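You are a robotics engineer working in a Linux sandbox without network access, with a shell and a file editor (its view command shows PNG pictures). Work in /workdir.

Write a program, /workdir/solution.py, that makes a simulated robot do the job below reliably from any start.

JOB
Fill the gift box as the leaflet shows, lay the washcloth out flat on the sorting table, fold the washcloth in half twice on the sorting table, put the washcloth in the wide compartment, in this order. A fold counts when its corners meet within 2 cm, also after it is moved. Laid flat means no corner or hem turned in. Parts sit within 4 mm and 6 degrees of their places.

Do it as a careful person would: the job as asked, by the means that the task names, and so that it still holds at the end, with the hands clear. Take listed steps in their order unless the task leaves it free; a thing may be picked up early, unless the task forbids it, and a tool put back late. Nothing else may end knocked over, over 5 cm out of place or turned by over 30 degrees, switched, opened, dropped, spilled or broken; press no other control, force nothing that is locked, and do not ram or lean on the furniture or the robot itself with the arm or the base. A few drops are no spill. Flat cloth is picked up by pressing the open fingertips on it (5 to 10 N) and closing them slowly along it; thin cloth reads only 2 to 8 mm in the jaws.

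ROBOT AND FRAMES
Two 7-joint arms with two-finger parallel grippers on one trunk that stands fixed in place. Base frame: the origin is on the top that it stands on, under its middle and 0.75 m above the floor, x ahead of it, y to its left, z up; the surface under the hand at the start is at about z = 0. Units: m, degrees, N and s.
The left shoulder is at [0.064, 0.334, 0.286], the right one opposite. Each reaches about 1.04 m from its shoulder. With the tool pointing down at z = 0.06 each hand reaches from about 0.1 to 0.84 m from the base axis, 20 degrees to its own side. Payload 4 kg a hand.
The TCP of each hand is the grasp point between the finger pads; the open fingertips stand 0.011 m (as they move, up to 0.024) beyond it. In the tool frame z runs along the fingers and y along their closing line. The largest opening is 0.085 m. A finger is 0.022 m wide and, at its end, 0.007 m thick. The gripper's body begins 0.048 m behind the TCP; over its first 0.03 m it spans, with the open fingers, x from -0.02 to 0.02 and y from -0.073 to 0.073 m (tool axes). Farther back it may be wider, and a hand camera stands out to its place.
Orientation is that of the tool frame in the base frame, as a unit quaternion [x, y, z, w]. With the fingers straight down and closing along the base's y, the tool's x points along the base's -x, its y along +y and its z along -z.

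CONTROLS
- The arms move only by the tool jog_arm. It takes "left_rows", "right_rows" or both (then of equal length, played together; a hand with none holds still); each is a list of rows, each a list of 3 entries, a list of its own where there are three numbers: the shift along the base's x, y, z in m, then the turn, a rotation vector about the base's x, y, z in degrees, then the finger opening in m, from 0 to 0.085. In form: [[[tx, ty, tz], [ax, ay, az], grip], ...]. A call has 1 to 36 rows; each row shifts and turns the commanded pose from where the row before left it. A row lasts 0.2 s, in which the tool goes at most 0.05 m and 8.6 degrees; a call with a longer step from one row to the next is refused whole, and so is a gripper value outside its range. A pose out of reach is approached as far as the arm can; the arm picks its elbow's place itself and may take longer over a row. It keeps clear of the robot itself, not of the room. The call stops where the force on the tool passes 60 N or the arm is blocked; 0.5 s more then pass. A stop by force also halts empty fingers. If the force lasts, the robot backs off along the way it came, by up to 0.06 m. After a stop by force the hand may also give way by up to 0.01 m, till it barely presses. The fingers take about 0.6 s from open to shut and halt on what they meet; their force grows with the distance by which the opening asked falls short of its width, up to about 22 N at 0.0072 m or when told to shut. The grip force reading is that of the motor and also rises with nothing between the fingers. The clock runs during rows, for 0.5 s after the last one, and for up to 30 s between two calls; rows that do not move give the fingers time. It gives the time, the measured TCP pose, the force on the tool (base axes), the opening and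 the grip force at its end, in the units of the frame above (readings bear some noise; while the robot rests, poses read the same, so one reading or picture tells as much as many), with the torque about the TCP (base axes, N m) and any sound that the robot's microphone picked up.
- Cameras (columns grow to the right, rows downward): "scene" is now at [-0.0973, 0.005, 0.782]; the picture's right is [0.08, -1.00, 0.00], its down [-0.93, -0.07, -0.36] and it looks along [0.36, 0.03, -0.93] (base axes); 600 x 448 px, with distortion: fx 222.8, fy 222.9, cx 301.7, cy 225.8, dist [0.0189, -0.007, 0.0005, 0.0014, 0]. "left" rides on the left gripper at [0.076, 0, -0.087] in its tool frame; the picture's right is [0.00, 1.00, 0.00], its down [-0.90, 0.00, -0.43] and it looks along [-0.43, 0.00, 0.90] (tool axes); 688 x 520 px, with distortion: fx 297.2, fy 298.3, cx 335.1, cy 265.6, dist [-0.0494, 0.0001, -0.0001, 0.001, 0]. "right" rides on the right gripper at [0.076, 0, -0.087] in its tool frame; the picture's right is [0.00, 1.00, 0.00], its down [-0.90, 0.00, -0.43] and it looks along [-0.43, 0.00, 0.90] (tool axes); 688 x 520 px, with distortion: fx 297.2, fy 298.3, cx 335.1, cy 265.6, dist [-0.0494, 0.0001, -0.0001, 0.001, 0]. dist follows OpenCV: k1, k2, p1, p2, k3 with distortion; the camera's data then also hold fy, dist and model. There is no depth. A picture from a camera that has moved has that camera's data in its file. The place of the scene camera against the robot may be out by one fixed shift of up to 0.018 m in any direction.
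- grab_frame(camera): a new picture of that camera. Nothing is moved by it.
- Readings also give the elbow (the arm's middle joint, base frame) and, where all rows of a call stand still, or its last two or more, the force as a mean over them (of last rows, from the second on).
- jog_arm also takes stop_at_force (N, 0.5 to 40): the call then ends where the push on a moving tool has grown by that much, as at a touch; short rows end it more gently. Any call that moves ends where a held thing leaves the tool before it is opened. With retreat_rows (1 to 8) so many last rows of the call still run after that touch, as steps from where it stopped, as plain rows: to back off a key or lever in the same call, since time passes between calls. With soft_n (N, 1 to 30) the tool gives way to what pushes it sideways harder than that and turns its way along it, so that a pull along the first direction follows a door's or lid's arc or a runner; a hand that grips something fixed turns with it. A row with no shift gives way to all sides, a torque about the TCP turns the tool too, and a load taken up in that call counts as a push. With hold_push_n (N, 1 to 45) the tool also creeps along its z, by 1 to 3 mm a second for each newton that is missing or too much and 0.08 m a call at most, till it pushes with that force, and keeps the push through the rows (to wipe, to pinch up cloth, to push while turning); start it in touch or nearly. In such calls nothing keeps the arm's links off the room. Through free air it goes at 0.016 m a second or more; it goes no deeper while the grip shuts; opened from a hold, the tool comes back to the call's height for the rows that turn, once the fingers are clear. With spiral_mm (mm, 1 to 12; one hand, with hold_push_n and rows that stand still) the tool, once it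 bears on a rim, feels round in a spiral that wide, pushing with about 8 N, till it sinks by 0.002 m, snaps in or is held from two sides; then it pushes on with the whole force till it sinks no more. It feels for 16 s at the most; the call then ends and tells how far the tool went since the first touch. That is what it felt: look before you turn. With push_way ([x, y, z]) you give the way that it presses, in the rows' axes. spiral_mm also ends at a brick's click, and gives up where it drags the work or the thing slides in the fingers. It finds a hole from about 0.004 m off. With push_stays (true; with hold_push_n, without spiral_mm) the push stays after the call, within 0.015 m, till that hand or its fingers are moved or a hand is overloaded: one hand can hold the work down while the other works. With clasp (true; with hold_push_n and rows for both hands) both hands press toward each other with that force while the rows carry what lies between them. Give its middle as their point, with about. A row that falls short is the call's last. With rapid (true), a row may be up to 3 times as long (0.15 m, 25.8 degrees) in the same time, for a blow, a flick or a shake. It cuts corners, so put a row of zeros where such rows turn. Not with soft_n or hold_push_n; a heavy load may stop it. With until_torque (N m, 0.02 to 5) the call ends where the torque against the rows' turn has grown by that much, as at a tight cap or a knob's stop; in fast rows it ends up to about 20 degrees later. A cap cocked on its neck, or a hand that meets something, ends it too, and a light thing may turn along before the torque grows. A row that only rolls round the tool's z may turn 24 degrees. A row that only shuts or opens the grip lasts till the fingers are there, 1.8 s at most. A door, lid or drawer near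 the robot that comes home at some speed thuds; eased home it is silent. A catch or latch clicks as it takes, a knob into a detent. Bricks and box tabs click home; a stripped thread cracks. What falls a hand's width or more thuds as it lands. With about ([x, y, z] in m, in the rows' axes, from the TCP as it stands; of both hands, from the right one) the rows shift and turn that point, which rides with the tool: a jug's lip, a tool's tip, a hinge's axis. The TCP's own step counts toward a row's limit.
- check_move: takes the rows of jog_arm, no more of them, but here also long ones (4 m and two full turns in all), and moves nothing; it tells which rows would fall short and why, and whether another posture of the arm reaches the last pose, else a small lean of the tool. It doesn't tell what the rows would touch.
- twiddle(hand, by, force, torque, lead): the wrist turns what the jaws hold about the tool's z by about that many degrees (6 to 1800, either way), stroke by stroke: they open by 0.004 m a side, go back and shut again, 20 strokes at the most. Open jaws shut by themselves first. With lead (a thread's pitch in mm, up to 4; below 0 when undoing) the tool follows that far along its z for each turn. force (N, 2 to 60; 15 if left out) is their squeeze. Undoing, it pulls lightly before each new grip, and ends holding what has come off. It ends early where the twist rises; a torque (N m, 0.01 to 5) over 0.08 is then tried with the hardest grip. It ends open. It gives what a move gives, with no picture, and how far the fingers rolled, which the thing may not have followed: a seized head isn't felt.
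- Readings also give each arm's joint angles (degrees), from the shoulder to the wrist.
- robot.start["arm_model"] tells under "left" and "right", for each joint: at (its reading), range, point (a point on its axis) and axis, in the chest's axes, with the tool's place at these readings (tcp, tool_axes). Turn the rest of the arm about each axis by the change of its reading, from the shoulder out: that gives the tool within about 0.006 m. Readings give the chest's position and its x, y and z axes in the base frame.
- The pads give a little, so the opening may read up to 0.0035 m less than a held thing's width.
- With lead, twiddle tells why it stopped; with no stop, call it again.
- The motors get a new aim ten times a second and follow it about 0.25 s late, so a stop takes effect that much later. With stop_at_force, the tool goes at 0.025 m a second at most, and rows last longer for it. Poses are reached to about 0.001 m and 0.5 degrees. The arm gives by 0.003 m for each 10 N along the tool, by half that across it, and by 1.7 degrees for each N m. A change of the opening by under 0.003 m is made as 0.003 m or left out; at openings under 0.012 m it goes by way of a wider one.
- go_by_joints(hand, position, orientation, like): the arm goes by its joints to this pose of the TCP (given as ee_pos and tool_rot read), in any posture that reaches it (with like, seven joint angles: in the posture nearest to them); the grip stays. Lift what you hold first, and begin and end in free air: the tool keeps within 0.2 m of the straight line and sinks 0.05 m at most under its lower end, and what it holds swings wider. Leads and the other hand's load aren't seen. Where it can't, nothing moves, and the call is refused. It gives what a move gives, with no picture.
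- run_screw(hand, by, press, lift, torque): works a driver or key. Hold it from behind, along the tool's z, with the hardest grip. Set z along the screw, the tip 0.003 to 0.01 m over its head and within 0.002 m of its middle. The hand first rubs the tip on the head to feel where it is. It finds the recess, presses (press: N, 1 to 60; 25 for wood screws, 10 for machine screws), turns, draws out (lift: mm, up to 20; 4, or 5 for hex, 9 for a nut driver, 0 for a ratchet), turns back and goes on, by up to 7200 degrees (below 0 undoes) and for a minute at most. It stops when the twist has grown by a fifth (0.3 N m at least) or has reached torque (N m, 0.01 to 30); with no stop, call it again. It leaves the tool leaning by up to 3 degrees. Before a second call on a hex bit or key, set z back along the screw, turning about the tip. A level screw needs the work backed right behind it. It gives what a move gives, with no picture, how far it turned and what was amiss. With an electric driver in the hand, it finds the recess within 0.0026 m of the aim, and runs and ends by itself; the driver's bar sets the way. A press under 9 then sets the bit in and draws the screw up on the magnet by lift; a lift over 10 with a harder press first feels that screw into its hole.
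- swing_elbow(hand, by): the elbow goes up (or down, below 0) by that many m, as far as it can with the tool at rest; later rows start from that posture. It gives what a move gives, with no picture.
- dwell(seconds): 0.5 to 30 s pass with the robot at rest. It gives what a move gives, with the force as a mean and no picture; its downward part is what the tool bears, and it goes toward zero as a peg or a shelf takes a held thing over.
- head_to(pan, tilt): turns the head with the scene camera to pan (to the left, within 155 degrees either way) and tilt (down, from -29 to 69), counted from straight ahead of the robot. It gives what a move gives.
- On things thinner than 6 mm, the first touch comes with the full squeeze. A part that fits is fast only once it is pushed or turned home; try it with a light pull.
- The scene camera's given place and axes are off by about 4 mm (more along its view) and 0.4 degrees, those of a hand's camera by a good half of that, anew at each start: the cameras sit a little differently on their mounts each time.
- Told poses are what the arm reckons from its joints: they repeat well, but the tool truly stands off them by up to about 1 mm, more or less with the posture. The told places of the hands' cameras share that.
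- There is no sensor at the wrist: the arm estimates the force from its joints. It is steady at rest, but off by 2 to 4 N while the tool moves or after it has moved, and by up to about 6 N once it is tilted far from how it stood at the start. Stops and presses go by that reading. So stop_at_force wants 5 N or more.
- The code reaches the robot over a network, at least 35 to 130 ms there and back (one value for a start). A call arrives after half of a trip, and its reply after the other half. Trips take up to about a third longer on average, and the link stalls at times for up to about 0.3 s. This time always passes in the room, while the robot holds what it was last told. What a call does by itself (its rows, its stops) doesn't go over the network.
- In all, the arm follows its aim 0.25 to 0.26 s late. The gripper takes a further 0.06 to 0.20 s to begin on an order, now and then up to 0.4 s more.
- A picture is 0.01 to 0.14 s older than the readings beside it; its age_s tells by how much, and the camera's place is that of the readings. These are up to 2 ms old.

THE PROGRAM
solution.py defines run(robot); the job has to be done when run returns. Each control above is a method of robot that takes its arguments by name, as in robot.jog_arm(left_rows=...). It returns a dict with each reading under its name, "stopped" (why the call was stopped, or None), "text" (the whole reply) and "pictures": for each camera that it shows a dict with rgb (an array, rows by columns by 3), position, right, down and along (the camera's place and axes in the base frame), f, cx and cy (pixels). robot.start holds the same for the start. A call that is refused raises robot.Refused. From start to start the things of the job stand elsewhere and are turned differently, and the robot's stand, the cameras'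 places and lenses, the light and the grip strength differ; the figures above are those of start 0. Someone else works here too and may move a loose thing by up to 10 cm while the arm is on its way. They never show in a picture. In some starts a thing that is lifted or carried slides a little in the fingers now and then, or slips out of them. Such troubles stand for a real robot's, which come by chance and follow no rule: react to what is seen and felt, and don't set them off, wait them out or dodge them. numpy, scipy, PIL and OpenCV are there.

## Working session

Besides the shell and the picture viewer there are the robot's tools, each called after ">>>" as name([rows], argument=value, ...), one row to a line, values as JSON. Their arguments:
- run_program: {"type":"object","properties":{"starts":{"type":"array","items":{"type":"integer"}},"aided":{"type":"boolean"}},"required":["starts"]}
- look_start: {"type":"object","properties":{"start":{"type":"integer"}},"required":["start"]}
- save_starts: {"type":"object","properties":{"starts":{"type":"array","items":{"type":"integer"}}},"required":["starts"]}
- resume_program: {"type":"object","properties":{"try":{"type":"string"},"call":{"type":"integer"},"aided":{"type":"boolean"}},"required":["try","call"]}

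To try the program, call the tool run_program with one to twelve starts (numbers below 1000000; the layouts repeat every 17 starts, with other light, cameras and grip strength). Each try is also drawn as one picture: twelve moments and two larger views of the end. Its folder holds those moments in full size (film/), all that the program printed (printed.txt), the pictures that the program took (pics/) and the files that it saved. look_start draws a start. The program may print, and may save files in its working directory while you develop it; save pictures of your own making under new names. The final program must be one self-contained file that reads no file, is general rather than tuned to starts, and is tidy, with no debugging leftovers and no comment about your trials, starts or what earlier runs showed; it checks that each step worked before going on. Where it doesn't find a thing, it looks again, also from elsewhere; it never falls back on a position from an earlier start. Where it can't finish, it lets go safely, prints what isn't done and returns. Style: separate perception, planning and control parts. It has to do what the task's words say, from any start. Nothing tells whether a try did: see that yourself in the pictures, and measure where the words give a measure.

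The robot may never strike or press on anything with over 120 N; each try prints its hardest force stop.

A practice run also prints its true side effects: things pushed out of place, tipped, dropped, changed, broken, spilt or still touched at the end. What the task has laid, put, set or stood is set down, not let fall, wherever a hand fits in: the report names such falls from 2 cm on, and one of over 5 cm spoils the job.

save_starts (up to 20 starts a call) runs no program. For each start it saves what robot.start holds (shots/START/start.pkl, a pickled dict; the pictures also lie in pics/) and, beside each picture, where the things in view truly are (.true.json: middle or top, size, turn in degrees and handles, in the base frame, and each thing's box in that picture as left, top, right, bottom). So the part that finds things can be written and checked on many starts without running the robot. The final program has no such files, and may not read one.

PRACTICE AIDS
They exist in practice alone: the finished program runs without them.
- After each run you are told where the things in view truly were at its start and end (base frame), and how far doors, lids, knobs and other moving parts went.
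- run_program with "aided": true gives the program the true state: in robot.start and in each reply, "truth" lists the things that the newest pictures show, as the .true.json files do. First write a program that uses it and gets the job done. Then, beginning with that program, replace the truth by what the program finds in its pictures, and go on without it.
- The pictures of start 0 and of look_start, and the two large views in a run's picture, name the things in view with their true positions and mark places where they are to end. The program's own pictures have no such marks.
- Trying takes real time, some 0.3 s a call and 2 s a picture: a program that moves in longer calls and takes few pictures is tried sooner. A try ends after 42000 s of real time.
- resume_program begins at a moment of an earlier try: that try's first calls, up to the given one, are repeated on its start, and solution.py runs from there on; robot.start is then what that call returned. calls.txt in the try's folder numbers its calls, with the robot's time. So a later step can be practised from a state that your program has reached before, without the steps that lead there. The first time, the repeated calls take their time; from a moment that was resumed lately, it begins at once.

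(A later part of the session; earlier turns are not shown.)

```bash
cd /workdir && cat src/o_box_job.py src/f_parts.py
```

```text
# ======================================================================================
# The job: the gift box
# ======================================================================================

class BoxWork(Worker):
    """The right hand puts the parts into the box one by one."""

    # Where to look for parts and with which yaw, in the box's frame. Strips are seen at a slant.
    JAR_VANTAGES = ((0.22, -0.02, 90), (0.25, 0.08, 270), (0.05, -0.05, 90), (0.35, -0.1, 90))
    STRIP_VANTAGES = ((0.21, 0.15, 270), (0.22, -0.1, 90), (0.1, 0.05, 180), (0.3, 0.05, 0))

    def __init__(self, arms, room):
        super().__init__(arms, room)
        self.packed = set()

    def note_jars(self, view):
        """Keep track of the jars that are still to be packed."""
        jars = self.room.jars
        for colour in COLOURS.keys() - self.packed:
            known = jars[colour].origin if colour in jars else self.room.box.at(0.22, -0.07)
            for place in sorted(spot_jars(view, colour), key=lambda place: span(place, known)):
                lid = span(place, known) < 0.3 and (outline_jar([view], colour, place)
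                                                    or outline_jar([view], colour, place, lying=True))
                if lid and lid_shows(view, colour, lid):
                    jars[colour] = lid
                    break

    def look_around(self, vantage=JAR_VANTAGES[0]):
        """A picture of the parts from high above."""
        u, v, turn = vantage
        box = self.room.box
        view = self.look_at("right", box.at(u, v), 0.36, [box.yaw + turn, box.yaw + turn + 180])
        self.note_jars(view)
        return view

    def find_strip(self, part):
        """Measure a strip from beside its middle, where both ends show alike."""
        for vantage in self.STRIP_VANTAGES:
            view, box = self.look_around(vantage), self.room.box
            strip = spot_strip(view, part.length, box.at(0.16, 0.03), 0.2, box, 0.45)
            print("  rough", strip and true_part(part, strip), DBG["strip_fit"].pieces) #DBG
            if strip is None:
                continue
            nearer = math.copysign(1, strip.to_local(view.position)[1])
            for side in (nearer, -nearer):
                view = self.look_at("right", strip.at(0, side * 0.045), 0.14, [strip.yaw - side * 90])
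                close = spot_strip(view, part.length, strip.origin, 0.024, box, 0.7)
                print("  fine", close and true_part(part, close), DBG["strip_fit"].pieces) #DBG
                if close:
                    return close
        raise Failed(f"the {part.name} is not in sight")

    def find_jar(self, colour):
        """Measure a jar's lid from two sides."""
        for vantage in (None, *self.JAR_VANTAGES):
            if vantage:
                self.look_around(vantage)
            if colour not in self.room.jars:
                continue
            views, place = [], self.room.jars[colour].at(0, 0, -0.01)
            for turn in (90, 180):
                yaws = [self.room.box.yaw + turn + half for half in (0, 180)]
                views.append(self.look_from("right", plan_hover(self.room, at_height(place, 0.073), yaws)))
                lid = fit_lid(views, colour, outline_jar(views, colour, place))
                print("  lid", lid and (true_part(Part(colour + " jar", 0, colour=colour), lid), DBG["lid_fit"].pieces)) #DBG
                place = lid.origin if lid else place
            if lid and lid.tilt < (15 if self.room.over_box(lid.origin) else 5):
                return fit_lid(views, colour, Frame(lid.origin, 0.0), (0.01, 0.01, 0.005, 0, 0, 0)) or lid
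            lid = outline_jar(views, colour, place, lying=True) or lid
            print("  lying?", lid and true_part(Part(colour + " jar", 0, colour=colour), lid), DBG.get("share")) #DBG
            if lid:
                return lid
        raise Failed(f"the {colour} jar is not in sight")

    def stand_up(self, lid):
        """Take a jar that has fallen over by its body and set it down on the board; returns where."""
        arms = self.arms
        for grasp, poses, end in plan_rightings(self.room, lid):
            above = poses[0].opened(grasp.wide).raised(0.09)
            if arms.can_follow({"right": [above.raised(0.06), *poses]}):
                print("  righting", grasp, [(ab(p.tip), round(p.yaw), ab(p.lean)) for p in (poses[0], poses[-1])], end.tilt) #DBG
                break
        else:
            raise Failed("it has fallen over where the hand does not get at it")
        self.travel("right", above.raised(0.06))
        arms.go("right", above.raised(-0.045))
        arms.probe({"right": above.raised(-0.09)}, force=8.0)
        arms.set_grip("right", 0.0)
        print("  gripped", arms.opening("right"), arms.pose("right").p - poses[0].p) #DBG
        if abs(arms.opening("right") - grasp.width) > 0.004:
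            raise Failed("it is not in the fingers")
        arms.go("right", *poses[1:-1], step=0.025)
        arms.probe({"right": poses[-1].raised(-0.01)}, force=7.0)
        print("  down", arms.pose("right").p - poses[-1].p) #DBG
        self.let_go(grasp.wide)
        return end

    def level(self, part, lid):
        """A jar that leans sits askew in the fingers: stand it in the wide compartment first."""
        grasp, start, end = plan_grasp(self.room, part, lid, spare_place(self.room.box))
        self.hand_back(part, self.take(part, grasp, start), end)
        return end

    def get_jar_ready(self, part):
        for attempt in range(4):
            lid = self.find_jar(part.colour)
            del self.room.jars[part.colour]
            if lid.tilt < (60 if attempt > 1 else 7):
                return lid
            self.room.jars[part.colour] = self.stand_up(lid) if lid.tilt >= 60 else self.level(part, lid)
        raise Failed("it does not stay upright")

    def take(self, part, grasp, start):
        """Grip the part; returns the grasp as it came out."""
        arms = self.arms
        pose = grasp.pose(start, grasp.wide)
        self.travel("right", pose.shifted(start.axes[2] * 0.06))
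        if part.colour and not lid_shows(arms.look("right"), part.colour, start):
            raise Failed("it has been moved")
        arms.go("right", pose.shifted(start.axes[2] * 0.03))
        if arms.probe({"right": pose}, force=8.0):
            raise Failed("something is in the fingers' way")
        arms.set_grip("right", 0.0)
        print("  gripped", arms.opening("right"), arms.force("right")) #DBG
        self.check_held(part)
        return grasp.as_taken(start, arms.pose("right"))

    def holds(self, part):
        return self.arms.grip["right"] == 0 and -0.0016 < self.arms.opening("right") - part.width < 0.003

    def check_held(self, part):
        if not self.holds(part):
            raise Failed("it is not in the fingers")

    def seat(self, part, grasp, end):
        """Lower the part till it stands; where it catches, try a little to the side."""
        arms = self.arms
        force, step = 18.0 if part.length == LONG_STRIP else 7.0, 0.02 if part.colour else 0.0018
        for again, seat in enumerate(plan_seats(grasp, part, end)):
            if again:
                above = arms.pose("right").p[2] - seat.p[2] + 0.005
                arms.go("right", arms.commanded("right").raised(0.005), seat.raised(above))
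            for _ in range(1 if part.colour else 2):
                arms.creep("right", [seat], force, step)
                self.check_held(part)
                print("  seat %.4f" % (arms.pose("right").p[2] - seat.p[2]), again, arms.force("right"), bool(arms.reading["stopped"])) #DBG
                if arms.pose("right").p[2] - seat.p[2] < 0.01:
                    return
        raise Failed("it does not go in")

    def press_down(self, seat):
        """A jar that does not bear on the floor would jump aside as the fingers open."""
        arms = self.arms
        arms.probe({"right": arms.commanded("right").raised(-0.005)}, force=7.0, step=0.003)
        arms.go("right", arms.commanded("right").raised(-0.002))
        print("  pressed %.4f" % (arms.pose("right").p[2] - seat.p[2]), arms.force("right")) #DBG

    def let_go(self, opening):
        loose = self.arms.commanded("right").opened(opening)
        self.arms.go("right", loose, loose.raised(0.01), loose.raised(0.025), loose.raised(0.09))

    def carry(self, part, grasp, start, end):
        poses = plan_carry(grasp, part, start, end)
        self.arms.go("right", *poses[:2], step=0.025)
        self.arms.go("right", *poses[2:], step=0.035)
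        self.check_held(part)

    def set_in(self, part, grasp, end):
        arms = self.arms
        turn = round((end.yaw - part.goal(self.room.box).yaw) / 15) * 15
        self.follow_box(arms.look("right"))
        print("  above", true_in_hand(part, grasp, end, arms)) #DBG
        end = part.goal(self.room.box).moved((0, 0, 0), turn)
        dip, level = plan_entry(grasp, part, end)
        arms.go("right", *(plan_squaring(grasp, part, end) or [dip[0].raised(0.016)]), dip[0].raised(0.008), step=0.02)
        caught = arms.creep("right", dip, force=7.0)
        if level and (caught or arms.creep("right", level, force=14.0)):
            arms.look("right"); print("  caught", caught, true_in_hand(part, grasp, end, arms)) #DBG
            raise Failed("it catches on the rim")
        arms.trim("right")
        self.seat(part, grasp, end)
        if part.colour:
            self.press_down(grasp.pose(end))
        print("   end off", np.round(ab((arms.pose("right").p - grasp.pose(end).p) * 1e3), 1), "%.2f" % (arms.pose("right").yaw - grasp.pose(end).yaw)) #DBG
        self.let_go(grasp.loose)

    def check_place(self, part):
        """Look at the part from where the hand has drawn back to, and from two more places."""
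        above = self.arms.commanded("right")
        for side in (0, 1, -1) if part.colour else (1, -1):
            if side:
                self.arms.go("right", plan_aside(above, self.room.box, side))
            view = self.arms.look("right")
            self.follow_box(view)
            goal = part.goal(self.room.box)
            stands = standing_lid([view], part.colour, goal) if part.colour else strip_stands(view, part.length, goal)
            print("  placed", true_part(part, goal), bool(stands), DBG["stands"]) #DBG
            if stands:
                return
        raise Failed("it does not stand in its place")

    def hand_back(self, part, grasp, start):
        """Stand a part that sits askew in the fingers down, to take it anew: a strip in its
        holder, a jar in the wide compartment."""
        arms = self.arms
        if part.colour:
            start = replace(spare_place(self.room.box), yaw=start.yaw)
        pose, over = arms.commanded("right"), plan_carry(grasp, part, start, start)[-1]
        arms.go("right", pose.raised(over.p[2] - pose.p[2]), over, over.raised(-0.04), step=0.03)
        arms.probe({"right": grasp.pose(start)}, force=7.0)
        arms.look("right"); print("  handed back", arms.pose("right").p[2] - grasp.pose(start).p[2], true_in_hand(part, grasp, start, arms)) #DBG
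        self.let_go(grasp.loose)

    def back_off(self):
        """Open the fingers a little and draw them straight out."""
        pose = self.arms.pose("right")
        pose = pose.opened(max(pose.grip, min(self.arms.opening("right") + 0.01, WIDE_OPEN)))
        with suppress(Stopped):
            self.arms.go("right", pose, pose.raised(max(0.0, 0.16 - pose.p[2])), step=0.025)

    def pack(self, part):
        seen = self.get_jar_ready(part) if part.colour else self.find_strip(part)
        grasp, start, end = plan_grasp(self.room, part, seen, part.goal(self.room.box))
        grasp, box = self.take(part, grasp, start), self.room.box
        try:
            self.carry(part, grasp, start, end)
            self.set_in(part, grasp, end)
        except Failed:
            if self.holds(part):
                self.hand_back(part, grasp, start.carried(box, self.room.box))
            raise
        self.room.note_packed(part)
        self.check_place(part)
        self.packed.add(part.colour)

    def insist(self, part):
        print(part.name, "t", self.arms.reading["t"]) #DBG
        self.packed.discard(part.colour)
        for _ in range(6):
            try:
                return self.pack(part)
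            except Failed as trouble:
                print(f"The {part.name} needs another try: {trouble}")
                self.back_off()
                self.arms.look("right"); print("   truth", [(ab(t["centre"]), t["yaw"] + 45, t["tilt"]) for t in DBG["truth"].get(part.name)]) #DBG
        raise Failed(f"the {part.name} is not in the box")

    def adjust(self, part, lid, shove):
        """Take a jar where it stands, `shove` it that far along u and set it in the middle of its cell."""
        arms, box = self.arms, self.room.box
        print("adjust", part.name, shove) #DBG
        del self.room.jars[part.colour]
        try:
            grasp, _, end = plan_grasp(self.room, part, lid, part.goal(box))
            grasp = self.take(part, replace(grasp, wide=grasp.loose + 0.002), replace(lid, yaw=end.yaw))
            middle = grasp.pose(end).raised(0.002)
            arms.go("right", arms.commanded("right").raised(0.002), middle, step=0.002)
            arms.creep("right", [middle.shifted(shove * box.axes[0])], 8.0, 0.001)
            arms.go("right", middle, step=0.002)
            arms.trim("right")
            self.press_down(grasp.pose(end))
            self.let_go(grasp.loose)
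        except Failed as trouble:
            print(f"The {part.name} was not set right: {trouble}")
            self.back_off()
        self.room.note_packed(part)

    def correct(self, parts, tolerance):
        """Look the filled compartment over and mend one fault; False if there is none."""
        box = self.room.box
        views = [self.look_at("right", box.at(0, NARROW_MIDDLE, BOX_RIM), 0.19, [box.yaw + turn, box.yaw + 270])
                 for turn in (180, 90)]
        self.follow_box(*views)
        goals = [(part, part.goal(self.room.box)) for part in parts]
        lids = {part.colour: standing_lid(views, part.colour, goal) for part, goal in goals if part.colour}
        for part, goal in reversed(goals):
            swing = strip_swing(views, goal) if part.length == SHORT_STRIP else 0
            print("  check", part.name, DBG["ridge"] if part.length == SHORT_STRIP else lids.get(part.colour) and np.round(goal.to_local(lids[part.colour].origin) * 1e3, 1), true_part(part, goal)) #DBG
            if part.colour and lids[part.colour] is None:
                self.insist(part)
            elif part.colour and span(lids[part.colour].origin, goal.origin) > tolerance:
                self.adjust(part, lids[part.colour], 0.0)
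            elif abs(swing) > 4:
                jar, shove = plan_shove(parts, part, swing)
                self.adjust(jar, lids[jar.colour], shove)
            else:
                continue
            return True
        return False

    def fill(self, parts):
        self.park("left")
        for part in parts:
            self.insist(part)
        if all(self.correct(parts, tolerance) for tolerance in np.linspace(0.0028, 0.004, 8)):
            raise Failed("the parts do not stay in their places")

# ======================================================================================
# Perception: jars, strips and the leaflet's plan
# ======================================================================================

# Hue, its tolerance and the least saturation of each jar, under white light.
COLOURS = {"orange": (25, 12, 0.66), "yellow": (49, 11, 0.55), "green": (137, 30, 0.25),
           "blue": (217, 16, 0.36), "purple": (259, 23, 0.22), "pink": (329, 24, 0.2)}
ROUND = np.array([unit(angle) for angle in range(0, 361, 15)])
LID_BORDER = Edges([(LID_RADIUS * a, LID_RADIUS * b, -unit(bearing(a + b)))
                    for a, b in zip(ROUND, ROUND[1:])])
JAR_HULL = np.concatenate([radius * ROUND[1:] - UP * depth for radius, depth in (
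    (LID_RADIUS, 0), (JAR_RADIUS, 0.02), (JAR_RADIUS, 0.028), (JAR_RADIUS, JAR_HEIGHT))])


def white_of(view, box):
    """The colour in which this camera shows the white floor of the empty box."""
    floor = Grid(box, (-0.05, 0.05), (0.02, 0.1), 0.005).points(BOX_FLOOR)
    colour = np.median(view.sample(view.rgb, floor).reshape(-1, 3), axis=0)
    return colour / colour.mean()


def colour_mask(hsv, colour, floor=0.05):
    hue, tolerance, saturation = COLOURS[colour]
    return ((abs(wrap(hsv[..., 0] - hue)) < tolerance) & (hsv[..., 1] > saturation)
            & (hsv[..., 2] > floor))


def patches(mask, least):
    """Contours of the patches in `mask` that have at least so many pixels."""
    mask = cv2.morphologyEx(mask.astype(np.uint8), cv2.MORPH_OPEN, np.ones((3, 3)))
    contours = cv2.findContours(mask, cv2.RETR_EXTERNAL, cv2.CHAIN_APPROX_NONE)[0]
    return [contour[:, 0] for contour in contours if cv2.contourArea(contour) >= least]


def spot_jars(view, colour):
    """Rough places of the patches that have a jar's colour and size, the likeliest first."""
    found = []
    for pixels in patches(colour_mask(view.hsv, colour), 60):
        if view.rays(pixels)[:, 2].max() < -0.2:
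            rim = view.on_level(pixels, 0.06)
            area = cv2.contourArea(rim[:, :2].astype(np.float32))
            if 0.0006 < area < 0.0045:
                found.append((abs(area - 0.002), rim.mean(0)))
    return [place for _, place in sorted(found, key=lambda pair: pair[0])]


def outline_jar(views, colour, place, lying=False):
    """The frame on the lid of the jar near `place`, by its coloured silhouette; or None.

    The lid and the shoulder have to fill the silhouette; label and shadow may hide the rest.
    A `lying` one is tried pointing all ways.
    """
    ways, reaches = ROUND[1:, :2].T, []
    for view in views:
        near = [pixels for pixels in patches(colour_mask(view.hsv, colour), 30)
                if span(view.on_level(pixels.mean(0), 0.05)[0], place) < 0.06]
        if not near:
            return None
        reaches.append((np.concatenate(near) @ ways).max(0) + 0.8)

    def frame(state):
        return Frame(state[:3], 0.0, at_height(state[3:], 0) * 1000).moved((0, 0, JAR_HEIGHT / 2))

    def misses(state):
        models = [view.project(frame(state).to_base(JAR_HULL)) @ ways for view in views]
        return np.concatenate([np.clip(reach, model[:-len(ways.T)].max(0), model.max(0)) - reach
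                               for model, reach in zip(models, reaches)])

    def fit(centre, lean):
        state = guess = np.r_[centre, lean[:2] / 1000]
        for slack in (4, 1):
            state = least_squares(lambda s: np.r_[misses(s), (s - guess)[2:] / [0.004, 0.015, 0.015]],
                                  state, loss="cauchy", f_scale=slack, x_scale=0.01).x
        return (abs(misses(state)) < 1.5).mean(), frame(state)

    if lying:
        centre = views[0].on_level(2 * ways @ reaches[0] / len(ways.T), BOARD_TOP + JAR_RADIUS)[0]
        share, lid = max((fit(centre, 90 * unit(way)) for way in range(0, 360, 60)),
                         key=lambda pair: pair[0])
        DBG["share"] = share #DBG
        return lid if share > 0.8 and abs(lid.tilt - 90) < 25 else None
    share, lid = fit(at_height(place, 0.038), np.zeros(3))
    return lid if share > 0.6 else None


def fit_lid(views, colour, lid, play=(0.01, 0.01, 0.005, 0, 15, 15), least=18):
    """The frame on the jar's lid near `lid`, by the lid's rim and the jar's flanks; or None."""
    if lid is None or not all(lid_shows(view, colour, lid) for view in views):
        return None
    sights = []
    for view in views:
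        unlike = view.log_rgb - np.median(view.sample(view.log_rgb, lid.to_base(0.01 * ROUND)), axis=0)
        ways = bearing(lid.to_local(view.position)) + np.r_[-108:-60:12, 60:108:12]
        flanks = Edges([(JAR_RADIUS * unit(way) - UP * 0.021, JAR_RADIUS * unit(way + 12) - UP * 0.021,
                         -unit(way + 6)) for way in ways])
        sights += [(view, -np.sqrt(np.linalg.norm(unlike, axis=2) + 0.3), LID_BORDER),
                   (view, -np.sqrt(2 * unlike.std(2) + 0.3), flanks)]
    fit = fit_edges(sights, lid, (0.004, 0.002, 0.001), 0.02, play)
    DBG["lid_fit"] = fit #DBG
    return fit.frame if fit.pieces > least * len(views) else None


def lid_shows(view, colour, lid):
    coloured = colour_mask(view.hsv, colour) & view.past_fingers
    return view.sample(coloured, lid.to_base(0.012 * ROUND)).mean() > 0.9


def strip_borders(length, seen_from):
    """Top and ends of the strip's face on its +v (1) or -v (-1) side."""
    u, v = length / 2, seen_from * STRIP_THICKNESS / 2
    return Edges([((0.004 - u, v, 0), (u - 0.004, v, 0), -UP)]
                 + [((side * u, v, -0.036), (side * u, v, -0.002), -side * unit(0))
                    for side in (-1, 1)], piece=0.008)


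def fit_strip(view, length, strip):
    """The strip near `strip`, with the share of its silhouette that shows as the agreement."""
    edges = strip_borders(length, np.sign(strip.to_local(view.position)[1]))
    fit = fit_edges([(view, view.brown - 0.2 * view.log_rgb[..., 1], edges)], strip,
                    (0.005, 0.002, 0.001), 0.015)
    return replace(fit, agreement=fit.pieces / len(edges.points))


def spot_strip(view, length, centre, reach, box, least):
    """The frame on top of a strip that stands outside the narrow compartment, or None.

    Brown faces are tried in turn; `least` is the share of its silhouette that has to show.
    """
    u, heights = length / 2, (0.022, 0.032, 0.042)
    marks = np.array([(x, 0, z, 1) for x in np.linspace(0.004 - u, u - 0.004, 12) for z in heights]
                     + [(x, 0, 0.058, -1.5) for x in np.linspace(-u, u, 12)]
                     + [(side * (u + 0.006), 0, z, -3) for side in (-1, 1) for z in heights])
    brown, fits = (view.brown - 0.12) * view.past_fingers, []

    def leave_out(frame, *sides):
        corners = view.project(frame.to_base(list(itertools.product(*sides))))
        cv2.fillConvexPoly(brown, cv2.convexHull(corners.astype(np.int32)), 0.0)

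    leave_out(box, (-BOX_HALF[0], BOX_HALF[0]), (-BOX_HALF[1], DIVIDER), (0, BOX_RIM))
    while len(fits) < 5 and not any(fit.agreement > 0.85 for fit in fits):
        frame = search(view, brown, marks, centre, reach, range(-90, 90, 3), 0.002)
        frame.origin[2] = HOLDER_FLOOR + STRIP_HEIGHT
        fits.append(fit_strip(view, length, frame))
        leave_out(frame, (-u, u), (-0.003, 0.003), (-STRIP_HEIGHT, 0))
    best = max(fits, key=lambda fit: fit.agreement)
    DBG["strip_fit"] = best #DBG
    return best.frame if best.agreement > least else None


def strip_stands(view, length, strip):
    """Whether, seen at a slant, the card's brown ends where the top of `strip` is."""
    side, along = np.sign(strip.to_local(view.position)[1]), np.linspace(-0.45, 0.45, 25) * length
    face, behind = (strip.to_base([(u, side * v, z) for u in along]) for v, z in ((0.002, -0.004), (-0.005, 0)))
    seen = view.sample(view.past_fingers, face) > 0.99
    DBG["stands"] = (seen.sum(), seen.any() and np.median((view.sample(view.brown, face) - view.sample(view.brown, behind))[seen])) #DBG
    return seen.any() and np.median((view.sample(view.brown, face) - view.sample(view.brown, behind))[seen]) > 0.04


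def strip_swing(views, strip):
    """By how many degrees a short strip has swung in its slot, from the bright line of its top."""
    lines = np.array([[(u, v, 0) for u in np.r_[-0.048:-0.01:0.002, 0.012:0.05:0.002]]
                      for v in (-0.0027, 0, 0.0027)])

    def ridge(place):
        points = strip.moved((0, place[0], 0), place[1]).to_base(lines)
        left, top, right = np.hstack([view.sample(view.log_rgb[..., 0], points) for view in views])
        return np.tanh(3 * np.maximum(top - np.maximum(left, right), 0)).mean()

    DBG["ridge"] = max((round(float(ridge(pair)), 2), round(float(pair[0]), 4), pair[1]) for pair in itertools.product(np.linspace(-0.003, 0.003, 13), range(-12, 13))) #DBG
    return max(itertools.product(np.linspace(-0.003, 0.003, 13), range(-12, 13)), key=ridge)[1]


def standing_lid(views, colour, lid):
    """The frame on the lid of a jar that stands in the cell under `lid`; or None."""
    found = fit_lid(views, colour, lid, (0.01, 0.01, 0, 0, 0, 0), least=10)
    DBG["stands"] = found and np.round(lid.to_local(found.origin) * 1e3, 1) #DBG
    return found if found and span(found.origin, lid.origin) < 0.008 else None


def read_plan(view, leaflet):
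    """The colours in the leaflet's view from above: the row at the divider, then the outer one."""
    cell = 0.001
    u, up = np.meshgrid(np.arange(-LEAFLET_HALF_WIDTH, LEAFLET_HALF_WIDTH, cell),
                        np.arange(0, 0.15, cell))
    face = leaflet.to_base(u[..., None] * unit(0) + up[..., None] * FACE_UP)
    hsv = view.sample(view.hsv, face) * view.sample(view.past_fingers, face)[..., None]
    hsv[..., 0] = view.at_pixels(view.hsv[..., 0], view.project(face).round())
    hsv[..., 1] *= 1.25
    discs = {}
    for colour in COLOURS:
        circles = [(cv2.minEnclosingCircle(pixels), cv2.contourArea(pixels))
                   for pixels in patches(colour_mask(hsv, colour), 60)]
        discs[colour] = [np.array(centre) for (centre, radius), area in circles
                         if area > 0.6 * math.pi * radius ** 2]
    for centres in itertools.product(*discs.values()):
        order = sorted(zip(discs, centres), key=lambda pair: -pair[1][1])
        rows = [sorted(row, key=lambda pair: pair[1][0]) for row in (order[:3], order[3:])]
        places = np.array([[centre for _, centre in row] for row in rows])
        if max(np.ptp(places[..., 0], axis=0).max(), np.ptp(places[..., 1], axis=1).max()) < 5:
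            return [[colour for colour, _ in row] for row in rows]
    return None
```

```bash
cd /workdir && head -30 runs/143_start189/log.txt | cut -c1-220; head -20 runs/143_start189/calls.txt | cut -c1-200; grep -n "would meet" runs/143_start207/log.txt | head -5 | cut -c1-300; cat src/z_main.py; cat tmp/head.py
```

```text
[0]    elbow right 0.215 -> 0.148 [-170.2, -34.7, -87.2, 81.8, -35.1, 98.3, -102.1] [-172.8, -25.0, -104.2, 82.0, -24.1, 91.3, -113.3] [0.673, -0.149, 0.36]
[5] box [0.529, -0.115, 0.0] -45.46514177771383 1.0 [-0.00094006 -0.00129981  0.00341821  0.00199844 -0.00079172  0.00773694]
[5]    jog right t 28.5 [0.734, -0.118, 0.264] goal [0.75, -0.111, 0.273] yaw 58/45 F [-1.1  0.5  0.9] op 0.0851 the right arm fell short
[5]      ['right hand out of reach, approached as far as the arm can: row 22 (row 22: joint 1 at its end (1 is at the shoulder); short by 0.008 m and 5.0 degrees)']
[5]    elbow right 0.271 -> 0.263 [-175.5, -51.2, -86.8, 83.8, -51.9, 96.2, -39.6] [-175.4, -49.8, -88.8, 83.9, -50.4, 94.7, -40.6] [0.734, -0.118, 0.265]
[5]    jog right t 30.2 [0.737, -0.116, 0.266] goal [0.75, -0.111, 0.273] yaw 56/45 F [-1.3  0.4  0.8] op 0.0851 the right arm fell short
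[5]      ['right hand out of reach, approached as far as the arm can: row 1 (row 1: joint 1 at its end (1 is at the shoulder); short by 0.006 m and 5.0 degrees)']
[6]    jog left t 33.3 [0.395, 0.061, 0.252] goal [0.469, -0.066, 0.201] yaw 139/135 F [-0.2  0.1  0.5] op 0.0851 the left arm fell short
[6]      ['left hand out of reach, approached as far as the arm can: row 10 (row 10: the arm would meet the other arm; short by 0.029 m and 1.0 degrees)']
[6]    jog left t 34.0 [0.395, 0.061, 0.252] goal [0.469, -0.066, 0.201] yaw 139/135 F [-0.2  0.2  0.4] op 0.0851 the left arm fell short
[6]      ['left hand out of reach, approached as far as the arm can: row 1 (row 1: the arm would meet the other arm; short by 0.039 m and 1.0 degrees)']
[7]    jog left t 38.3 [0.388, 0.071, 0.235] goal [0.385, 0.078, 0.223] yaw 182/210 F [-1.3  0.4  0.5] op 0.0851 the left arm fell short
[7]      ['left hand out of reach, approached as far as the arm can: row 7 (row 7: the arm would meet the other arm; short by 0.004 m and 7.0 degrees)']
[7]    elbow left 0.103 -> 0.103 [47.4, 49.8, -43.6, 53.7, 31.7, 83.8, -83.2] [47.3, 49.8, -43.6, 53.7, 31.7, 83.8, -83.1] [0.389, 0.071, 0.235]
[7]    jog left t 40.0 [0.389, 0.071, 0.235] goal [0.385, 0.078, 0.223] yaw 182/210 F [-1.2  0.2  0.4] op 0.0851 the left arm fell short
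[7]      ['left hand out of reach, approached as far as the arm can: row 1 (row 1: the arm would meet the other arm; short by 0.004 m and 7.0 degrees)']
[8]    jog left t 42.9 [0.278, 0.259, 0.325] goal [0.212, 0.382, 0.38] yaw 161/150 F [-0.9  0.5  0.3] op 0.0851 stopped in row 7 (left hand): the arm was blocked (upper arm on something outside); the commanded pose is no
[8]    elbow left 0.118 -> 0.073 [15.0, 29.6, -53.6, 75.7, 23.2, 84.5, -47.5] [24.2, 24.9, -35.4, 76.1, 13.6, 82.0, -39.6] [0.278, 0.259, 0.325]
[8] long strip t 45.9
[9]   rough [-0.8, 0.1, 0.0] y0.6 t0/0.0@45 28
[10]   fine [-0.4, 0.7, 0.0] y0.6 t0/0.0@45 27
[10]   grasp long strip Grasp(along=0.0, depth=0.024, lean=0, width=0.003, wide=0.013600000000000001) yaws 134 135 room 0.0120 0.0163
[10]   gripped 0.0026 [0.4 2.9 0.8]
[11]   box (array([ 0.2, -0. ,  0. ]), '0.02', 61)
[11]   above [0.3, 0.4, -0.2] y-0.4 t0/0.0@89 op 0.0026
[11]    trim [-0.5 -0.1 -0.6] -0.16 -> [-0.5 -0.  -0.5] -0.27
[11]    jog right t 71.2 [0.53, -0.202, 0.079] goal [0.529, -0.203, 0.05] yaw 135/135 F [-1.4  0.5  2.6] op 0.0026 the right arm fell short
[11]      ['right hand out of reach, approached as far as the arm can: row 7 (row 7: joint 1 at its end (1 is at the shoulder); short by 0.003 m and 0.0 degrees)']
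[12]   handed back 9.999897265738217e-05 [-0.3, 0.0, -0.1] y0.3 t0/0.4@43 op 0.0026
[12] The long strip needs another try: the right arm fell short
1 2.1 s jog_arm
2 3.5 s swing_elbow
3 9.9 s jog_arm
4 10.0 s grab_frame
5 12.9 s jog_arm
6 14.6 s jog_arm
7 14.7 s grab_frame
8 16.9 s jog_arm
9 16.9 s grab_frame
10 20.0 s jog_arm
11 20.0 s grab_frame
12 23.1 s jog_arm
13 23.1 s grab_frame
14 28.5 s jog_arm
15 29.5 s swing_elbow
16 30.2 s jog_arm
17 30.3 s grab_frame
18 33.3 s jog_arm
19 34.0 s jog_arm
20 34.1 s grab_frame
206:[107]      ['left hand out of reach, approached as far as the arm can: row 1 (row 1: the arm would meet the other arm; short by 0.014 m and 0.0 degrees)']
209:[107]      ['left hand out of reach, approached as far as the arm can: row 1 (row 1: the arm would meet the other arm; short by 0.01 m and 0.0 degrees)']
211:[107]      ['left hand out of reach, approached as far as the arm can: row 1 (row 1: the arm would meet the other arm; short by 0.04 m and 0.0 degrees)']
214:[107]      ['left hand out of reach, approached as far as the arm can: row 1 (row 1: the arm would meet the other arm; short by 0.04 m and 0.0 degrees)']
216:[107]      ['left hand out of reach, approached as far as the arm can: row 1 (row 1: the arm would meet the other arm; short by 0.04 m and 0.0 degrees)']
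# ======================================================================================
# The whole job
# ======================================================================================

def run(robot):
    arms, room = Arms(robot), Room()
    survey, box, cloth = Survey(arms, room), BoxWork(arms, room), ClothWork(arms, room)
    left_to_do = ["fill the gift box", "lay the washcloth flat, fold it twice and put it in the box"]
    try:
        box.fill(plan_parts(survey.explore(box.look_around)))
        del left_to_do[0]
        print("BOX DONE", arms.reading["t"]) #DBG
        cloth.pack()
        print("Done: the box is filled and the folded washcloth lies in its wide compartment.")
    except Exception as trouble:
        import traceback; print(traceback.format_exc()[-900:]) #DBG
        print(f"Not done: {'; '.join(left_to_do)} ({trouble}).")
    survey.let_down()
    print("end", arms.reading["t"]) #DBG


def setup113(robot):
    arms, room = Arms(robot), Room()
    arms.mount["left"] = np.array([1.23e-03, 6.4e-04, 4.4e-05, -2.57e-03, -3.73e-03, 9.99e-03])
    arms.mount["right"] = np.array([0.00389, -0.00154, -0.00395, -0.00251, -0.00958, 0.01088])
    room.box = Frame(np.array([0.327, -0.419, 0]), -45)
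    room.leaflet = Frame(np.array([0.394, -0.023, 0]) - unit(49) * 0.0965, -41)
    w = ClothWork(arms, room); w.make_room()
    return arms, room, w

def stereo(w, target, yaw):
    base = plan_view(w.room, "left", target, 0.17, [yaw])
    for shift in ((0, 0), (0.035, 0), (-0.035, 0), (0, 0.03)):
        w.look_from("left", base.shifted(P(*shift)))
    print("stereo", ab(target), fold_report())


def variant(V):
    n = int(open('/workdir/tmp/count').read()); open('/workdir/tmp/count', 'w').write(str(n + 1)); print(V[n]); return V[n]



def setup_from(robot, run, upto=10 ** 6):
    import glob
    arms, room, T = Arms(robot), Room(), {}
    for f in sorted(glob.glob('/workdir/runs/%s/v*.pkl' % run))[:upto]:
        p = pickle.load(open(f, 'rb'))
        arms.mount[p['camera']], arms.cast[p['camera']] = p['mount'], p['cast']
        for t in p['truth'] or []: T[t['name']] = t
    L, B = T['gift leaflet'], T['gift box']
    room.leaflet = Frame(at_height(L['centre'], 0) - unit(L['yaw'] + 90) * 0.0965, L['yaw'])
    room.box = Frame(at_height(B['centre'], 0), B['yaw'])
    w = ClothWork(arms, room)
    w.lane, w.spread = plan_lane(room), plan_spread(room); w.strip = plan_strip(room, w.spread)
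    return arms, room, w

def order_by_height():
    C = true_corners(); b, t = int(C[:, 2].argmin()), int(C[:, 2].argmax())
    if (t - b) % 4 == 1: DBG['order'] = [b, (b - 1) % 4, (b + 2) % 4, t]
    elif (t - b) % 4 == 3: DBG['order'] = [b, (b + 1) % 4, (b + 2) % 4, t]
    else: print("order?", C.tolist())
```

```bash
cd /workdir && cat src/p_cloth_job.py
```

```text
# ======================================================================================
# The job: the washcloth
# ======================================================================================

class ClothWork(Worker):

    def check_held(self, *hands):
        if not all(map(self.arms.grips_something, hands)):
            raise Failed("the cloth slipped out of the fingers")

    def survey(self, hand, target, height=0.38, z=0.004, yaws=(45, 225, 135, 90, 180, 270)):
        """The cloth's whole outline, looked for at `target` first and then elsewhere."""
        for attempt in range(4):
            pose = plan_view(self.room, hand, at_height(target, 0), height, yaws)
            outline = find_cloth(self.look_from(hand, pose), self.room, z)
            log_outline(self.arms, hand, outline) #DBG
            if outline is not None and (outline.whole or attempt > 1):
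                return outline
            if outline is None:
                outline = find_cloth(self.arms.look("scene"), self.room)
            if outline is not None:
                target = outline.centre
            height, yaws = height + 0.03, yaws[1:] + yaws[:1]
        raise Failed("the washcloth is not in sight")

    def gets_at(self, hand, pinch):
        return self.arms.can_follow({hand: [pinch.pose(pinch.opening, z) for z in (0.1, 0.0)]})

    def pinch(self, hand, pinch, corner=True, z=0.004):
        """Take the rim; a last look from close above corrects the aim at a corner."""
        above = pinch.pose(pinch.opening, pinch.height + 0.053)
        outline = find_cloth(self.look_from(hand, above), self.room, z)
        log_outline(self.arms, hand, outline) #DBG
        if outline is None or min(span(p, pinch.point) for p in outline.points) > 0.02:
            raise Failed("the cloth is no longer where it was seen")
        seen = outline.corner_near(pinch.point, 0.015) if corner else None
        return self.gather(hand, replace(pinch, point=seen.point) if seen else pinch)

    def gather(self, hand, pinch):
        """Press the open fingers on the cloth and close them along it."""
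        arms = self.arms
        for slant in (0, 6):
            pinch = replace(pinch, lean=pinch.lean + unit(pinch.inward) * slant)
            arms.go(hand, pinch.pose(pinch.opening, pinch.height))
            if not arms.probe({hand: pinch.pose(pinch.opening, -0.008)}):
                raise Failed("the fingers did not meet the table")
            z = arms.pose(hand).tip[2] #DBG
            openings = [*np.linspace(pinch.opening, 0.38 * pinch.opening, 4), 0.0, 0.0]
            arms.press(hand, [pinch.pose(opening) for opening in openings], force=8.0)
            print("  pinched", hand, "z %.4f" % z, "op", arms.opening(hand), "gf", arms.reading[hand + "_grip_force"], "lean", np.round(pinch.lean), true_gap(arms.pose(hand).tip)) #DBG
            if arms.grips_something(hand):
                return pinch
            arms.go(hand, arms.pose(hand).raised(0.015))
        raise Failed("the fingers did not catch the cloth")

    def let_go(self, *hands, opening=0.025):
        """Open the hands where they are and lift them off."""
        poses = {hand: self.arms.pose(hand).opened(opening) for hand in hands}
        with suppress(Stopped):
            self.arms.move({hand: [pose, pose, pose.raised(max(0.0, 0.1 - pose.p[2]))]
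                            for hand, pose in poses.items()})

    def give_up_hold(self):
        """Lower what the hands still hold onto the table, as far as they can, and let go."""
        paths = {}
        for hand in filter(self.arms.grips_something, HANDS):
            pose = self.arms.pose(hand)
            tip = self.spread.at(SIDE[hand] * 0.085, 0.03, 0.04)
            low = plan_pose(self.room, hand, tip, pose.yaw, grips=(0.025,))
            if low is not None and pose.p[2] > 0.08:
                low = low.opened(0.0)
                paths[hand] = [low.raised(pose.p[2] - low.p[2]), low]
        with suppress(Stopped):
            if paths:
                self.arms.move(paths, step=0.03)
        for hand in HANDS:
            self.let_go(hand)

    def first_pinch(self, outline, tried):
        """A pinch for the left hand at the most corner-like place of a crumpled cloth."""
        def promise(corner):
            return (min(corner.flaw, 2.5) - 15 * span(corner.point, outline.centre)
                    + 3 * sum(span(corner.point, point) < 0.02 for point in tried))

        places = [(corner.point, corner.inward) for corner in sorted(outline.corners, key=promise)]
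        for index in range(0, len(outline.points), 15):
            middle, way = outline.line(index, -0.015, 0.015)
            places.append((middle, bearing(way) + 90))
        for point, inward in places:
            pinch = plan_pinch(self.room, "left", point, inward, lambda pinch: 0 < pinch.yaw < 200)
            if pinch and self.gets_at("left", pinch):
                tried.append(point)
                return pinch
        raise Failed("the cloth lies where no hand gets at it")

    def outline_at(self, hand, target, height, yaws):
        pose = plan_view(self.room, hand, at_height(target, 0), height, yaws)
        outline = find_cloth(self.look_from(hand, pose), self.room)
        log_outline(self.arms, hand, outline) #DBG
        if outline is None or not outline.corners:
            raise Failed("no corner of the cloth is in sight")
        return outline

    def trail(self, pinch):
        """Hang the cloth from the left hand and draw it out; returns its outline and far end."""
        arms, way = self.arms, self.lane[1]
        self.park("right")
        self.pinch("left", pinch)
        poses = plan_trail(self.room, self.lane)
        start = arms.pose("left")
        lift = start.blend(poses[0], 0.4)
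        arms.go("left", start.raised(0.04), lift.raised(0.3 - lift.p[2]), poses[0], step=0.035)
        arms.wait(0.6)
        arms.go("left", *poses[1:], step=0.03)
        self.check_held("left")
        held = arms.pose("left").tip
        outline = self.outline_at("right", held + unit(way) * 0.28, 0.25, [way + 90, way + 270])
        end = max(outline.corners, key=lambda corner: span(corner.point, held) - 0.01 * corner.flaw)
        print(" trail length %.3f" % span(end.point, held), "held", true_gap(held), "end", true_gap(end.point), "flaw %.1f" % end.flaw) #DBG
        return outline, end

    def take_corner_and_flank(self, pinch):
        """End with a corner in the left hand and the rim near the opposite one in the right.

        What hangs lowest is always a corner, and from a corner the cloth trails longest.
        """
        for attempt in range(5):
            outline, end = self.trail(pinch)
            held = self.arms.pose("left").tip
            if span(end.point, held) > (0.3 if attempt else 0.33):
                for pinch in plan_flank_pinches(self.room, outline, end, held):
                    if self.gets_at("right", pinch):
                        return self.pinch("right", pinch, corner=False)
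            self.park("right")
            self.let_go("left")
            pinch = plan_pinch(self.room, "left", end.point, end.inward,
                               lambda pinch: 0 < pinch.yaw < 200)
            if pinch is None:
                break
        raise Failed("no corner came free")

    def draw_out_hem(self, pinch):
        """Get both ends of a hem into the hands; returns the yaws that may leave it untwisted."""
        arms, spread = self.arms, self.spread
        pinch = self.take_corner_and_flank(pinch)
        paths = plan_drape(self.room, spread, max(pinch.yaw + spread.yaw - self.lane[1], 65))
        self.lift({hand: paths[hand][:2] for hand in HANDS})
        arms.move({hand: paths[hand][2:] for hand in HANDS}, step=0.025)
        self.let_go("right")
        self.check_held("left")
        held = arms.pose("left").tip
        outline = self.outline_at("right", spread.at(0.015, 0.05), 0.22, [spread.yaw + 180])
        for corner in sorted(outline.corners, key=lambda corner: 0.015 * corner.flaw
                             - spread.to_local(corner.point)[1]):
            length = span(corner.point, held)
            print("   apex", ab(corner.point), "len %.3f ang %.0f flaw %.1f" % (length, corner.angle, corner.flaw), true_gap(corner.point)) #DBG
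            if corner.flaw < 2 and 0.18 < length < CLOTH_SIDE + 0.01 and spread.to_local(corner.point)[1] > 0:
                plan = plan_hem_pinch(self.room, "right", corner, held, spread)
                if plan:
                    self.pinch("right", plan[0])
                    return [{"left": spread.yaw + turn, "right": plan[1]} for turn in (0, 180)]
        raise Failed("no side corner landed in the open")

    def take_free_hem(self, outline):
        """Take both ends of a hem that lies open on the leaflet's side, if there is one."""
        for right, left in free_hems(outline):
            if abs(wrap(bearing(right.point - left.point) - self.spread.yaw)) > 50:
                continue
            plans = {"left": plan_hem_pinch(self.room, "left", left, right.point, self.spread),
                     "right": plan_hem_pinch(self.room, "right", right, left.point, self.spread)}
            if all(plans.values()):
                for hand, (pinch, _) in plans.items():
                    self.pinch(hand, pinch)
                squares = {hand: square for hand, (_, square) in plans.items()}
                self.lift({hand: [pose] for hand, pose in plan_stretch(self.spread, squares, SLACK_HEM).items()})
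                return squares, span(left.point, right.point) - CLOTH_SIDE + HEM_IN_HAND
        return None

    def lift(self, paths):
        """Raise the cloth in both hands onto `paths` without pulling it taut on the way."""
        ways = {}
        for hand, path in paths.items():
            part_way = self.arms.pose(hand).blend(path[0], 0.3)
            ways[hand] = [part_way.raised(0.15 - part_way.p[2])] + path
        self.arms.carry(ways, step=0.03)
        self.check_held(*HANDS)

    def feel_hem(self, choices):
        """The yaws at which the hem is longest, as a twist shortens it, and its length."""
        arms, felt = self.arms, []

        def slack(squares):
            return {hand: [pose] for hand, pose in plan_stretch(self.spread, squares, SLACK_HEM).items()}

        self.lift(slack(choices[0]))
        for squares in choices:
            arms.move(slack(squares))
            met = arms.probe(plan_stretch(self.spread, squares, HEM_IN_HAND + 0.008), 6.0, step=0.0015)
            self.check_held(*HANDS)
            felt.append((arms.tips_apart() - 0.004 * len(felt), squares))
            print(" felt %.4f" % arms.tips_apart(), squares, met) #DBG
            arms.move(slack(squares))
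            if not met:
                break
        length, squares = max(felt, key=lambda pair: pair[0])
        if length < HEM_IN_HAND - 0.03:
            raise Failed("the hands do not hold the ends of one hem")
        arms.move(slack(squares))
        return squares, length

    def lay_flat(self, squares, length):
        paths = plan_lay(self.room, self.spread, squares, min(length - 0.005, HEM_IN_HAND))
        self.arms.carry({hand: paths[hand][:2] for hand in HANDS}, step=0.025)
        self.arms.wait(0.6)
        self.arms.move({hand: paths[hand][2:] for hand in HANDS}, step=0.022)
        self.check_held(*HANDS)
        self.let_go(*HANDS)

    def make_room(self):
        self.park("right")
        self.find_leaflet()
        poses = plan_nudge(self.room)
        if poses:
            self.travel("left", poses[0])
            self.arms.go("left", poses[1], poses[1].blend(poses[0], 0.4).raised(0.03), step=0.012)
            self.find_leaflet()
        self.lane, self.spread = plan_lane(self.room), plan_spread(self.room)
        self.strip = plan_strip(self.room, self.spread)
        print("lane", ab(self.lane[0]), self.lane[1], "spread", ab(self.spread.origin), self.spread.yaw + 45) #DBG

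    def flatten(self):
        """Returns the flat cloth's frame and the pinches at its far corners."""
        tried, relaid, shifted = [], False, False
        for _ in range(30):
            try:
                self.park("right")
                outline = self.survey("left", self.spread.origin)
                print("survey t", self.arms.reading["t"], "area %.2f" % (outline.area / CLOTH_SIDE ** 2), "flat", flat_corners(outline) is not None, true_cloth()) #DBG
                if self.room.over_box(outline.centre):
                    self.fetch(outline)
                    continue
                flat = flat_corners(outline) is not None
                plan = flat and plan_far_pinches(self.room, outline, self.spread.yaw)
                if plan:
                    return plan
                shifted = flat and not shifted
                if shifted:
                    self.slide(plan_shift(self.room, outline, self.spread))
                    continue
                hem = None if relaid else self.take_free_hem(outline)
                relaid = hem is not None
                self.lay_flat(*(hem or self.feel_hem(self.draw_out_hem(self.first_pinch(outline, tried)))))
            except Failed as trouble:
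                print("Flattening starts over:", trouble)
                self.give_up_hold()
        raise Failed("the washcloth did not come to lie flat")

    def corner_below(self, cameras, expected, within, flaw, z=0.004):
        """The outline and its corner near `expected`, seen by a hand that holds the cloth up."""
        for camera in cameras:
            outline = find_cloth(self.arms.look(camera), self.room, z)
            log_outline(self.arms, camera, outline) #DBG
            corner = outline and outline.corner_near(expected, within, flaw)
            if corner:
                print("   lower", camera, ab(corner.point - expected), true_gap(corner.point)) #DBG
                return outline, corner
        raise Failed("the corner to fold onto is not in sight")

    def approach(self, landings):
        self.arms.move({hand: landing.approach(self.room, hand) for hand, landing in landings.items()},
                       step=0.02)
        self.check_held(*landings)

    def release(self, landings):
        paths = {hand: landing.release(self.room, hand) for hand, landing in landings.items()}
        print("   land", {h: (ab(p[0].tip), np.round(ab(p[0].lean)[:2]).tolist()) for h, p in paths.items()}) #DBG
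        self.arms.move({hand: path[:1] for hand, path in paths.items()}, step=0.012)
        with suppress(Stopped):
            self.arms.move({hand: path[1:] for hand, path in paths.items()})

    def fold_first(self, cloth, plans):
        """Both hands take the far hem, draw the cloth away from the robot and fold it toward it."""
        note_order(cloth) #DBG
        strip = self.strip
        for hand, (pinch, _) in plans.items():
            self.pinch(hand, pinch)
        squares = {hand: square for hand, (_, square) in plans.items()}
        self.arms.move(plan_draw_back(self.room, cloth, strip, squares), step=0.02)
        self.check_held(*HANDS)
        lower = {hand: self.corner_below((hand, OTHER[hand]), strip.at(side * CLOTH_SIDE / 2, 0),
                                         0.06, 2)[1].point for hand, side in SIDE.items()}
        self.approach(first_fold_landings(lower, strip))
        for hand in HANDS:
            with suppress(Failed):
                lower[hand] = self.corner_below((hand,), lower[hand], 0.02, 1)[1].point
        self.release(first_fold_landings(lower, strip))

    def slide(self, poses):
        """Shift the cloth over the table under the left hand's open fingers."""
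        self.travel("left", poses[0].raised(0.03))
        if not self.arms.probe({"left": poses[0].raised(-0.005)}):
            raise Failed("the fingers did not meet the table")
        self.arms.press("left", poses, force=6.0)
        self.let_go("left", opening=poses[0].grip)

    def fold_second(self):
        """The left hand takes the end near the box, draws the cloth on and folds it back."""
        for _ in range(3):
            outline = self.check_fold(self.strip.at(0, 0.065), ONE_FOLD, (0.286, 0.145))
            strip, far = far_end(outline, self.strip.yaw)
            plan = plan_second_fold(self.room, far, strip.yaw)
            if plan:
                break
            self.slide(plan_slide(self.room, strip, far))
        else:
            raise Failed("the cloth stays too near the box")
        self.pinch("left", plan[0], corner=False)
        self.arms.go("left", *plan[1], step=0.02)
        self.check_held("left")
        outline, corner = self.corner_below(("left",), strip.at(-0.036, CLOTH_SIDE / 4), 0.05, 2, ONE_FOLD)
        landings = {"left": second_fold_landing(outline.along(corner, END_FROM_FOLD + 0.0025), strip.yaw)}
        self.approach(landings)
        self.release(landings)

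    def check_fold(self, target, z, most):
        """The folded cloth's outline. Corners that miss each other make it longer or wider."""
        self.park("right")
        outline = self.survey("left", target, 0.26, z)
        _, sides = cloth_frame(outline, self.strip.yaw)
        print("  FOLD rect", np.round(sides, 4), "area %.4f" % outline.area, gaps()) #DBG
        if (sides > most).any() or outline.area < 0.73 * np.prod(most):
            raise Failed("the corners do not meet")
        return outline

    def check_corners(self, hand, outline, yaw, z, most):
        """Look straight down on the pad's corners and on the end of each of its folds."""
        middle, sides = cloth_frame(outline, yaw)
        pad, views = middle.moved((*(-sides / 2), z)), []
        yaws = [yaw + turn for turn in (180, 90, 270)]
        for u, v in ((-0.005, 0.012), (sides[0], 0.03), (0.035, sides[1])):
            views.append(self.look_at(hand, pad.at(u, v), 0.165, yaws))
            yaws = [self.arms.pose(hand).yaw]
        gap = corner_gap(views, pad, sides, self.room.over_box(middle.origin))
        C = pad.to_local(true_corners())[DBG.get("order") or [0, 1, 2, 3]] * 1e3; pickle.dump((pad.origin, pad.yaw, sides, C, hand), open("g%03d.pkl" % DBG["n"], "wb")) #DBG
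        print("  GAP", hand, "%.0f true %.0f" % (gap * 1e3, np.linalg.norm((C[:, None] - C)[..., :2], axis=2).max()), (DBG["gap"] * 1e3).round(1), "u", C[:, 0].round(), "v", C[:, 1].round()) #DBG
        if gap > most:
            raise Failed("the corners do not meet")

    def view_compartment(self):
        box = self.room.box
        view = self.look_at("right", box.at(0, WIDE_MIDDLE), 0.25, [box.yaw + turn for turn in (90, 180, 270)])
        self.follow_box(view)
        return view

    def pad_in_box(self):
        """The pad's outline in the wide compartment; one that is not square has come apart."""
        box = self.room.box
        outline = find_cloth(self.view_compartment(), self.room, BOX_FLOOR + 0.014)
        log_outline(self.arms, "right", outline) #DBG
        if outline is None or not self.room.over_box(outline.centre):
            raise Failed("the cloth is not in the wide compartment")
        sides = cloth_frame(outline, box.yaw)[1]
        print("  INBOX", gaps(), np.round(self.room.box.to_local(true_corners()).mean(0), 3).tolist(), np.round(corner_stack(outline, self.room.box), 3), np.round(sides, 3), "area %.4f" % outline.area) #DBG
        if sides.min() < 0.122 or sides.max() > 0.163:
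            raise Failed("the folds have come apart")
        return outline

    def stow(self, outline):
        arms = self.arms
        self.park("left")
        self.view_compartment()
        pinch, poses, release = plan_stow(self.room, *cloth_frame(outline, self.strip.yaw + 90))
        self.pinch("right", pinch, corner=False, z=TWO_FOLDS)
        arms.go("right", *poses[:3], step=0.02)
        self.check_held("right")
        arms.go("right", *poses[3:-4], step=0.02)
        arms.go("right", *poses[-4:], step=0.012)
        self.check_held("right")
        arms.go("right", *release)

    def tuck(self):
        """The walls bring the corners together again that have drawn apart on the way."""
        stack = corner_stack(self.pad_in_box(), self.room.box)
        (above, down, home, off), pat = plan_tuck(self.room, stack)
        self.travel("right", above)
        self.arms.go("right", down, step=0.012)
        self.arms.go("right", home, home, step=0.006)
        self.arms.go("right", off, step=0.012)
        self.arms.go("right", pat[0], *pat, step=0.012)

    def fetch(self, outline):
        """Take a cloth that has not come to lie as it should out of the box again."""
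        pinch, poses = plan_fetch(self.room, outline.centre, self.spread)
        self.park("left")
        self.travel("right", pinch.pose(pinch.opening, 0.1))
        self.gather("right", pinch)
        self.arms.go("right", *poses, step=0.03)
        self.let_go("right")

    def pack(self):
        """The first rounds keep a reserve for what the pictures cannot tell of the corners' gap."""
        self.make_room()
        for gap in (0.0175, 0.018, 0.019, 0.02, 0.02, 0.02, 0.02, 0.02):
            cloth, plans = self.flatten()
            try:
                self.fold_first(cloth, plans)
                self.fold_second()
                outline = self.check_fold(self.strip.at(0.035, 0.065), TWO_FOLDS, (0.15, 0.145))
                self.check_corners("left", outline, self.strip.yaw, TWO_FOLDS, gap + 0.001)
                self.stow(outline)
                self.tuck()
                return self.check_corners("right", self.pad_in_box(), self.room.box.yaw - 90,
                                          BOX_FLOOR + TWO_FOLDS - 0.002, gap)
            except Failed as trouble:
                print("Folding starts over:", trouble)
                self.give_up_hold()
        raise Failed("the washcloth is not folded and packed")
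```

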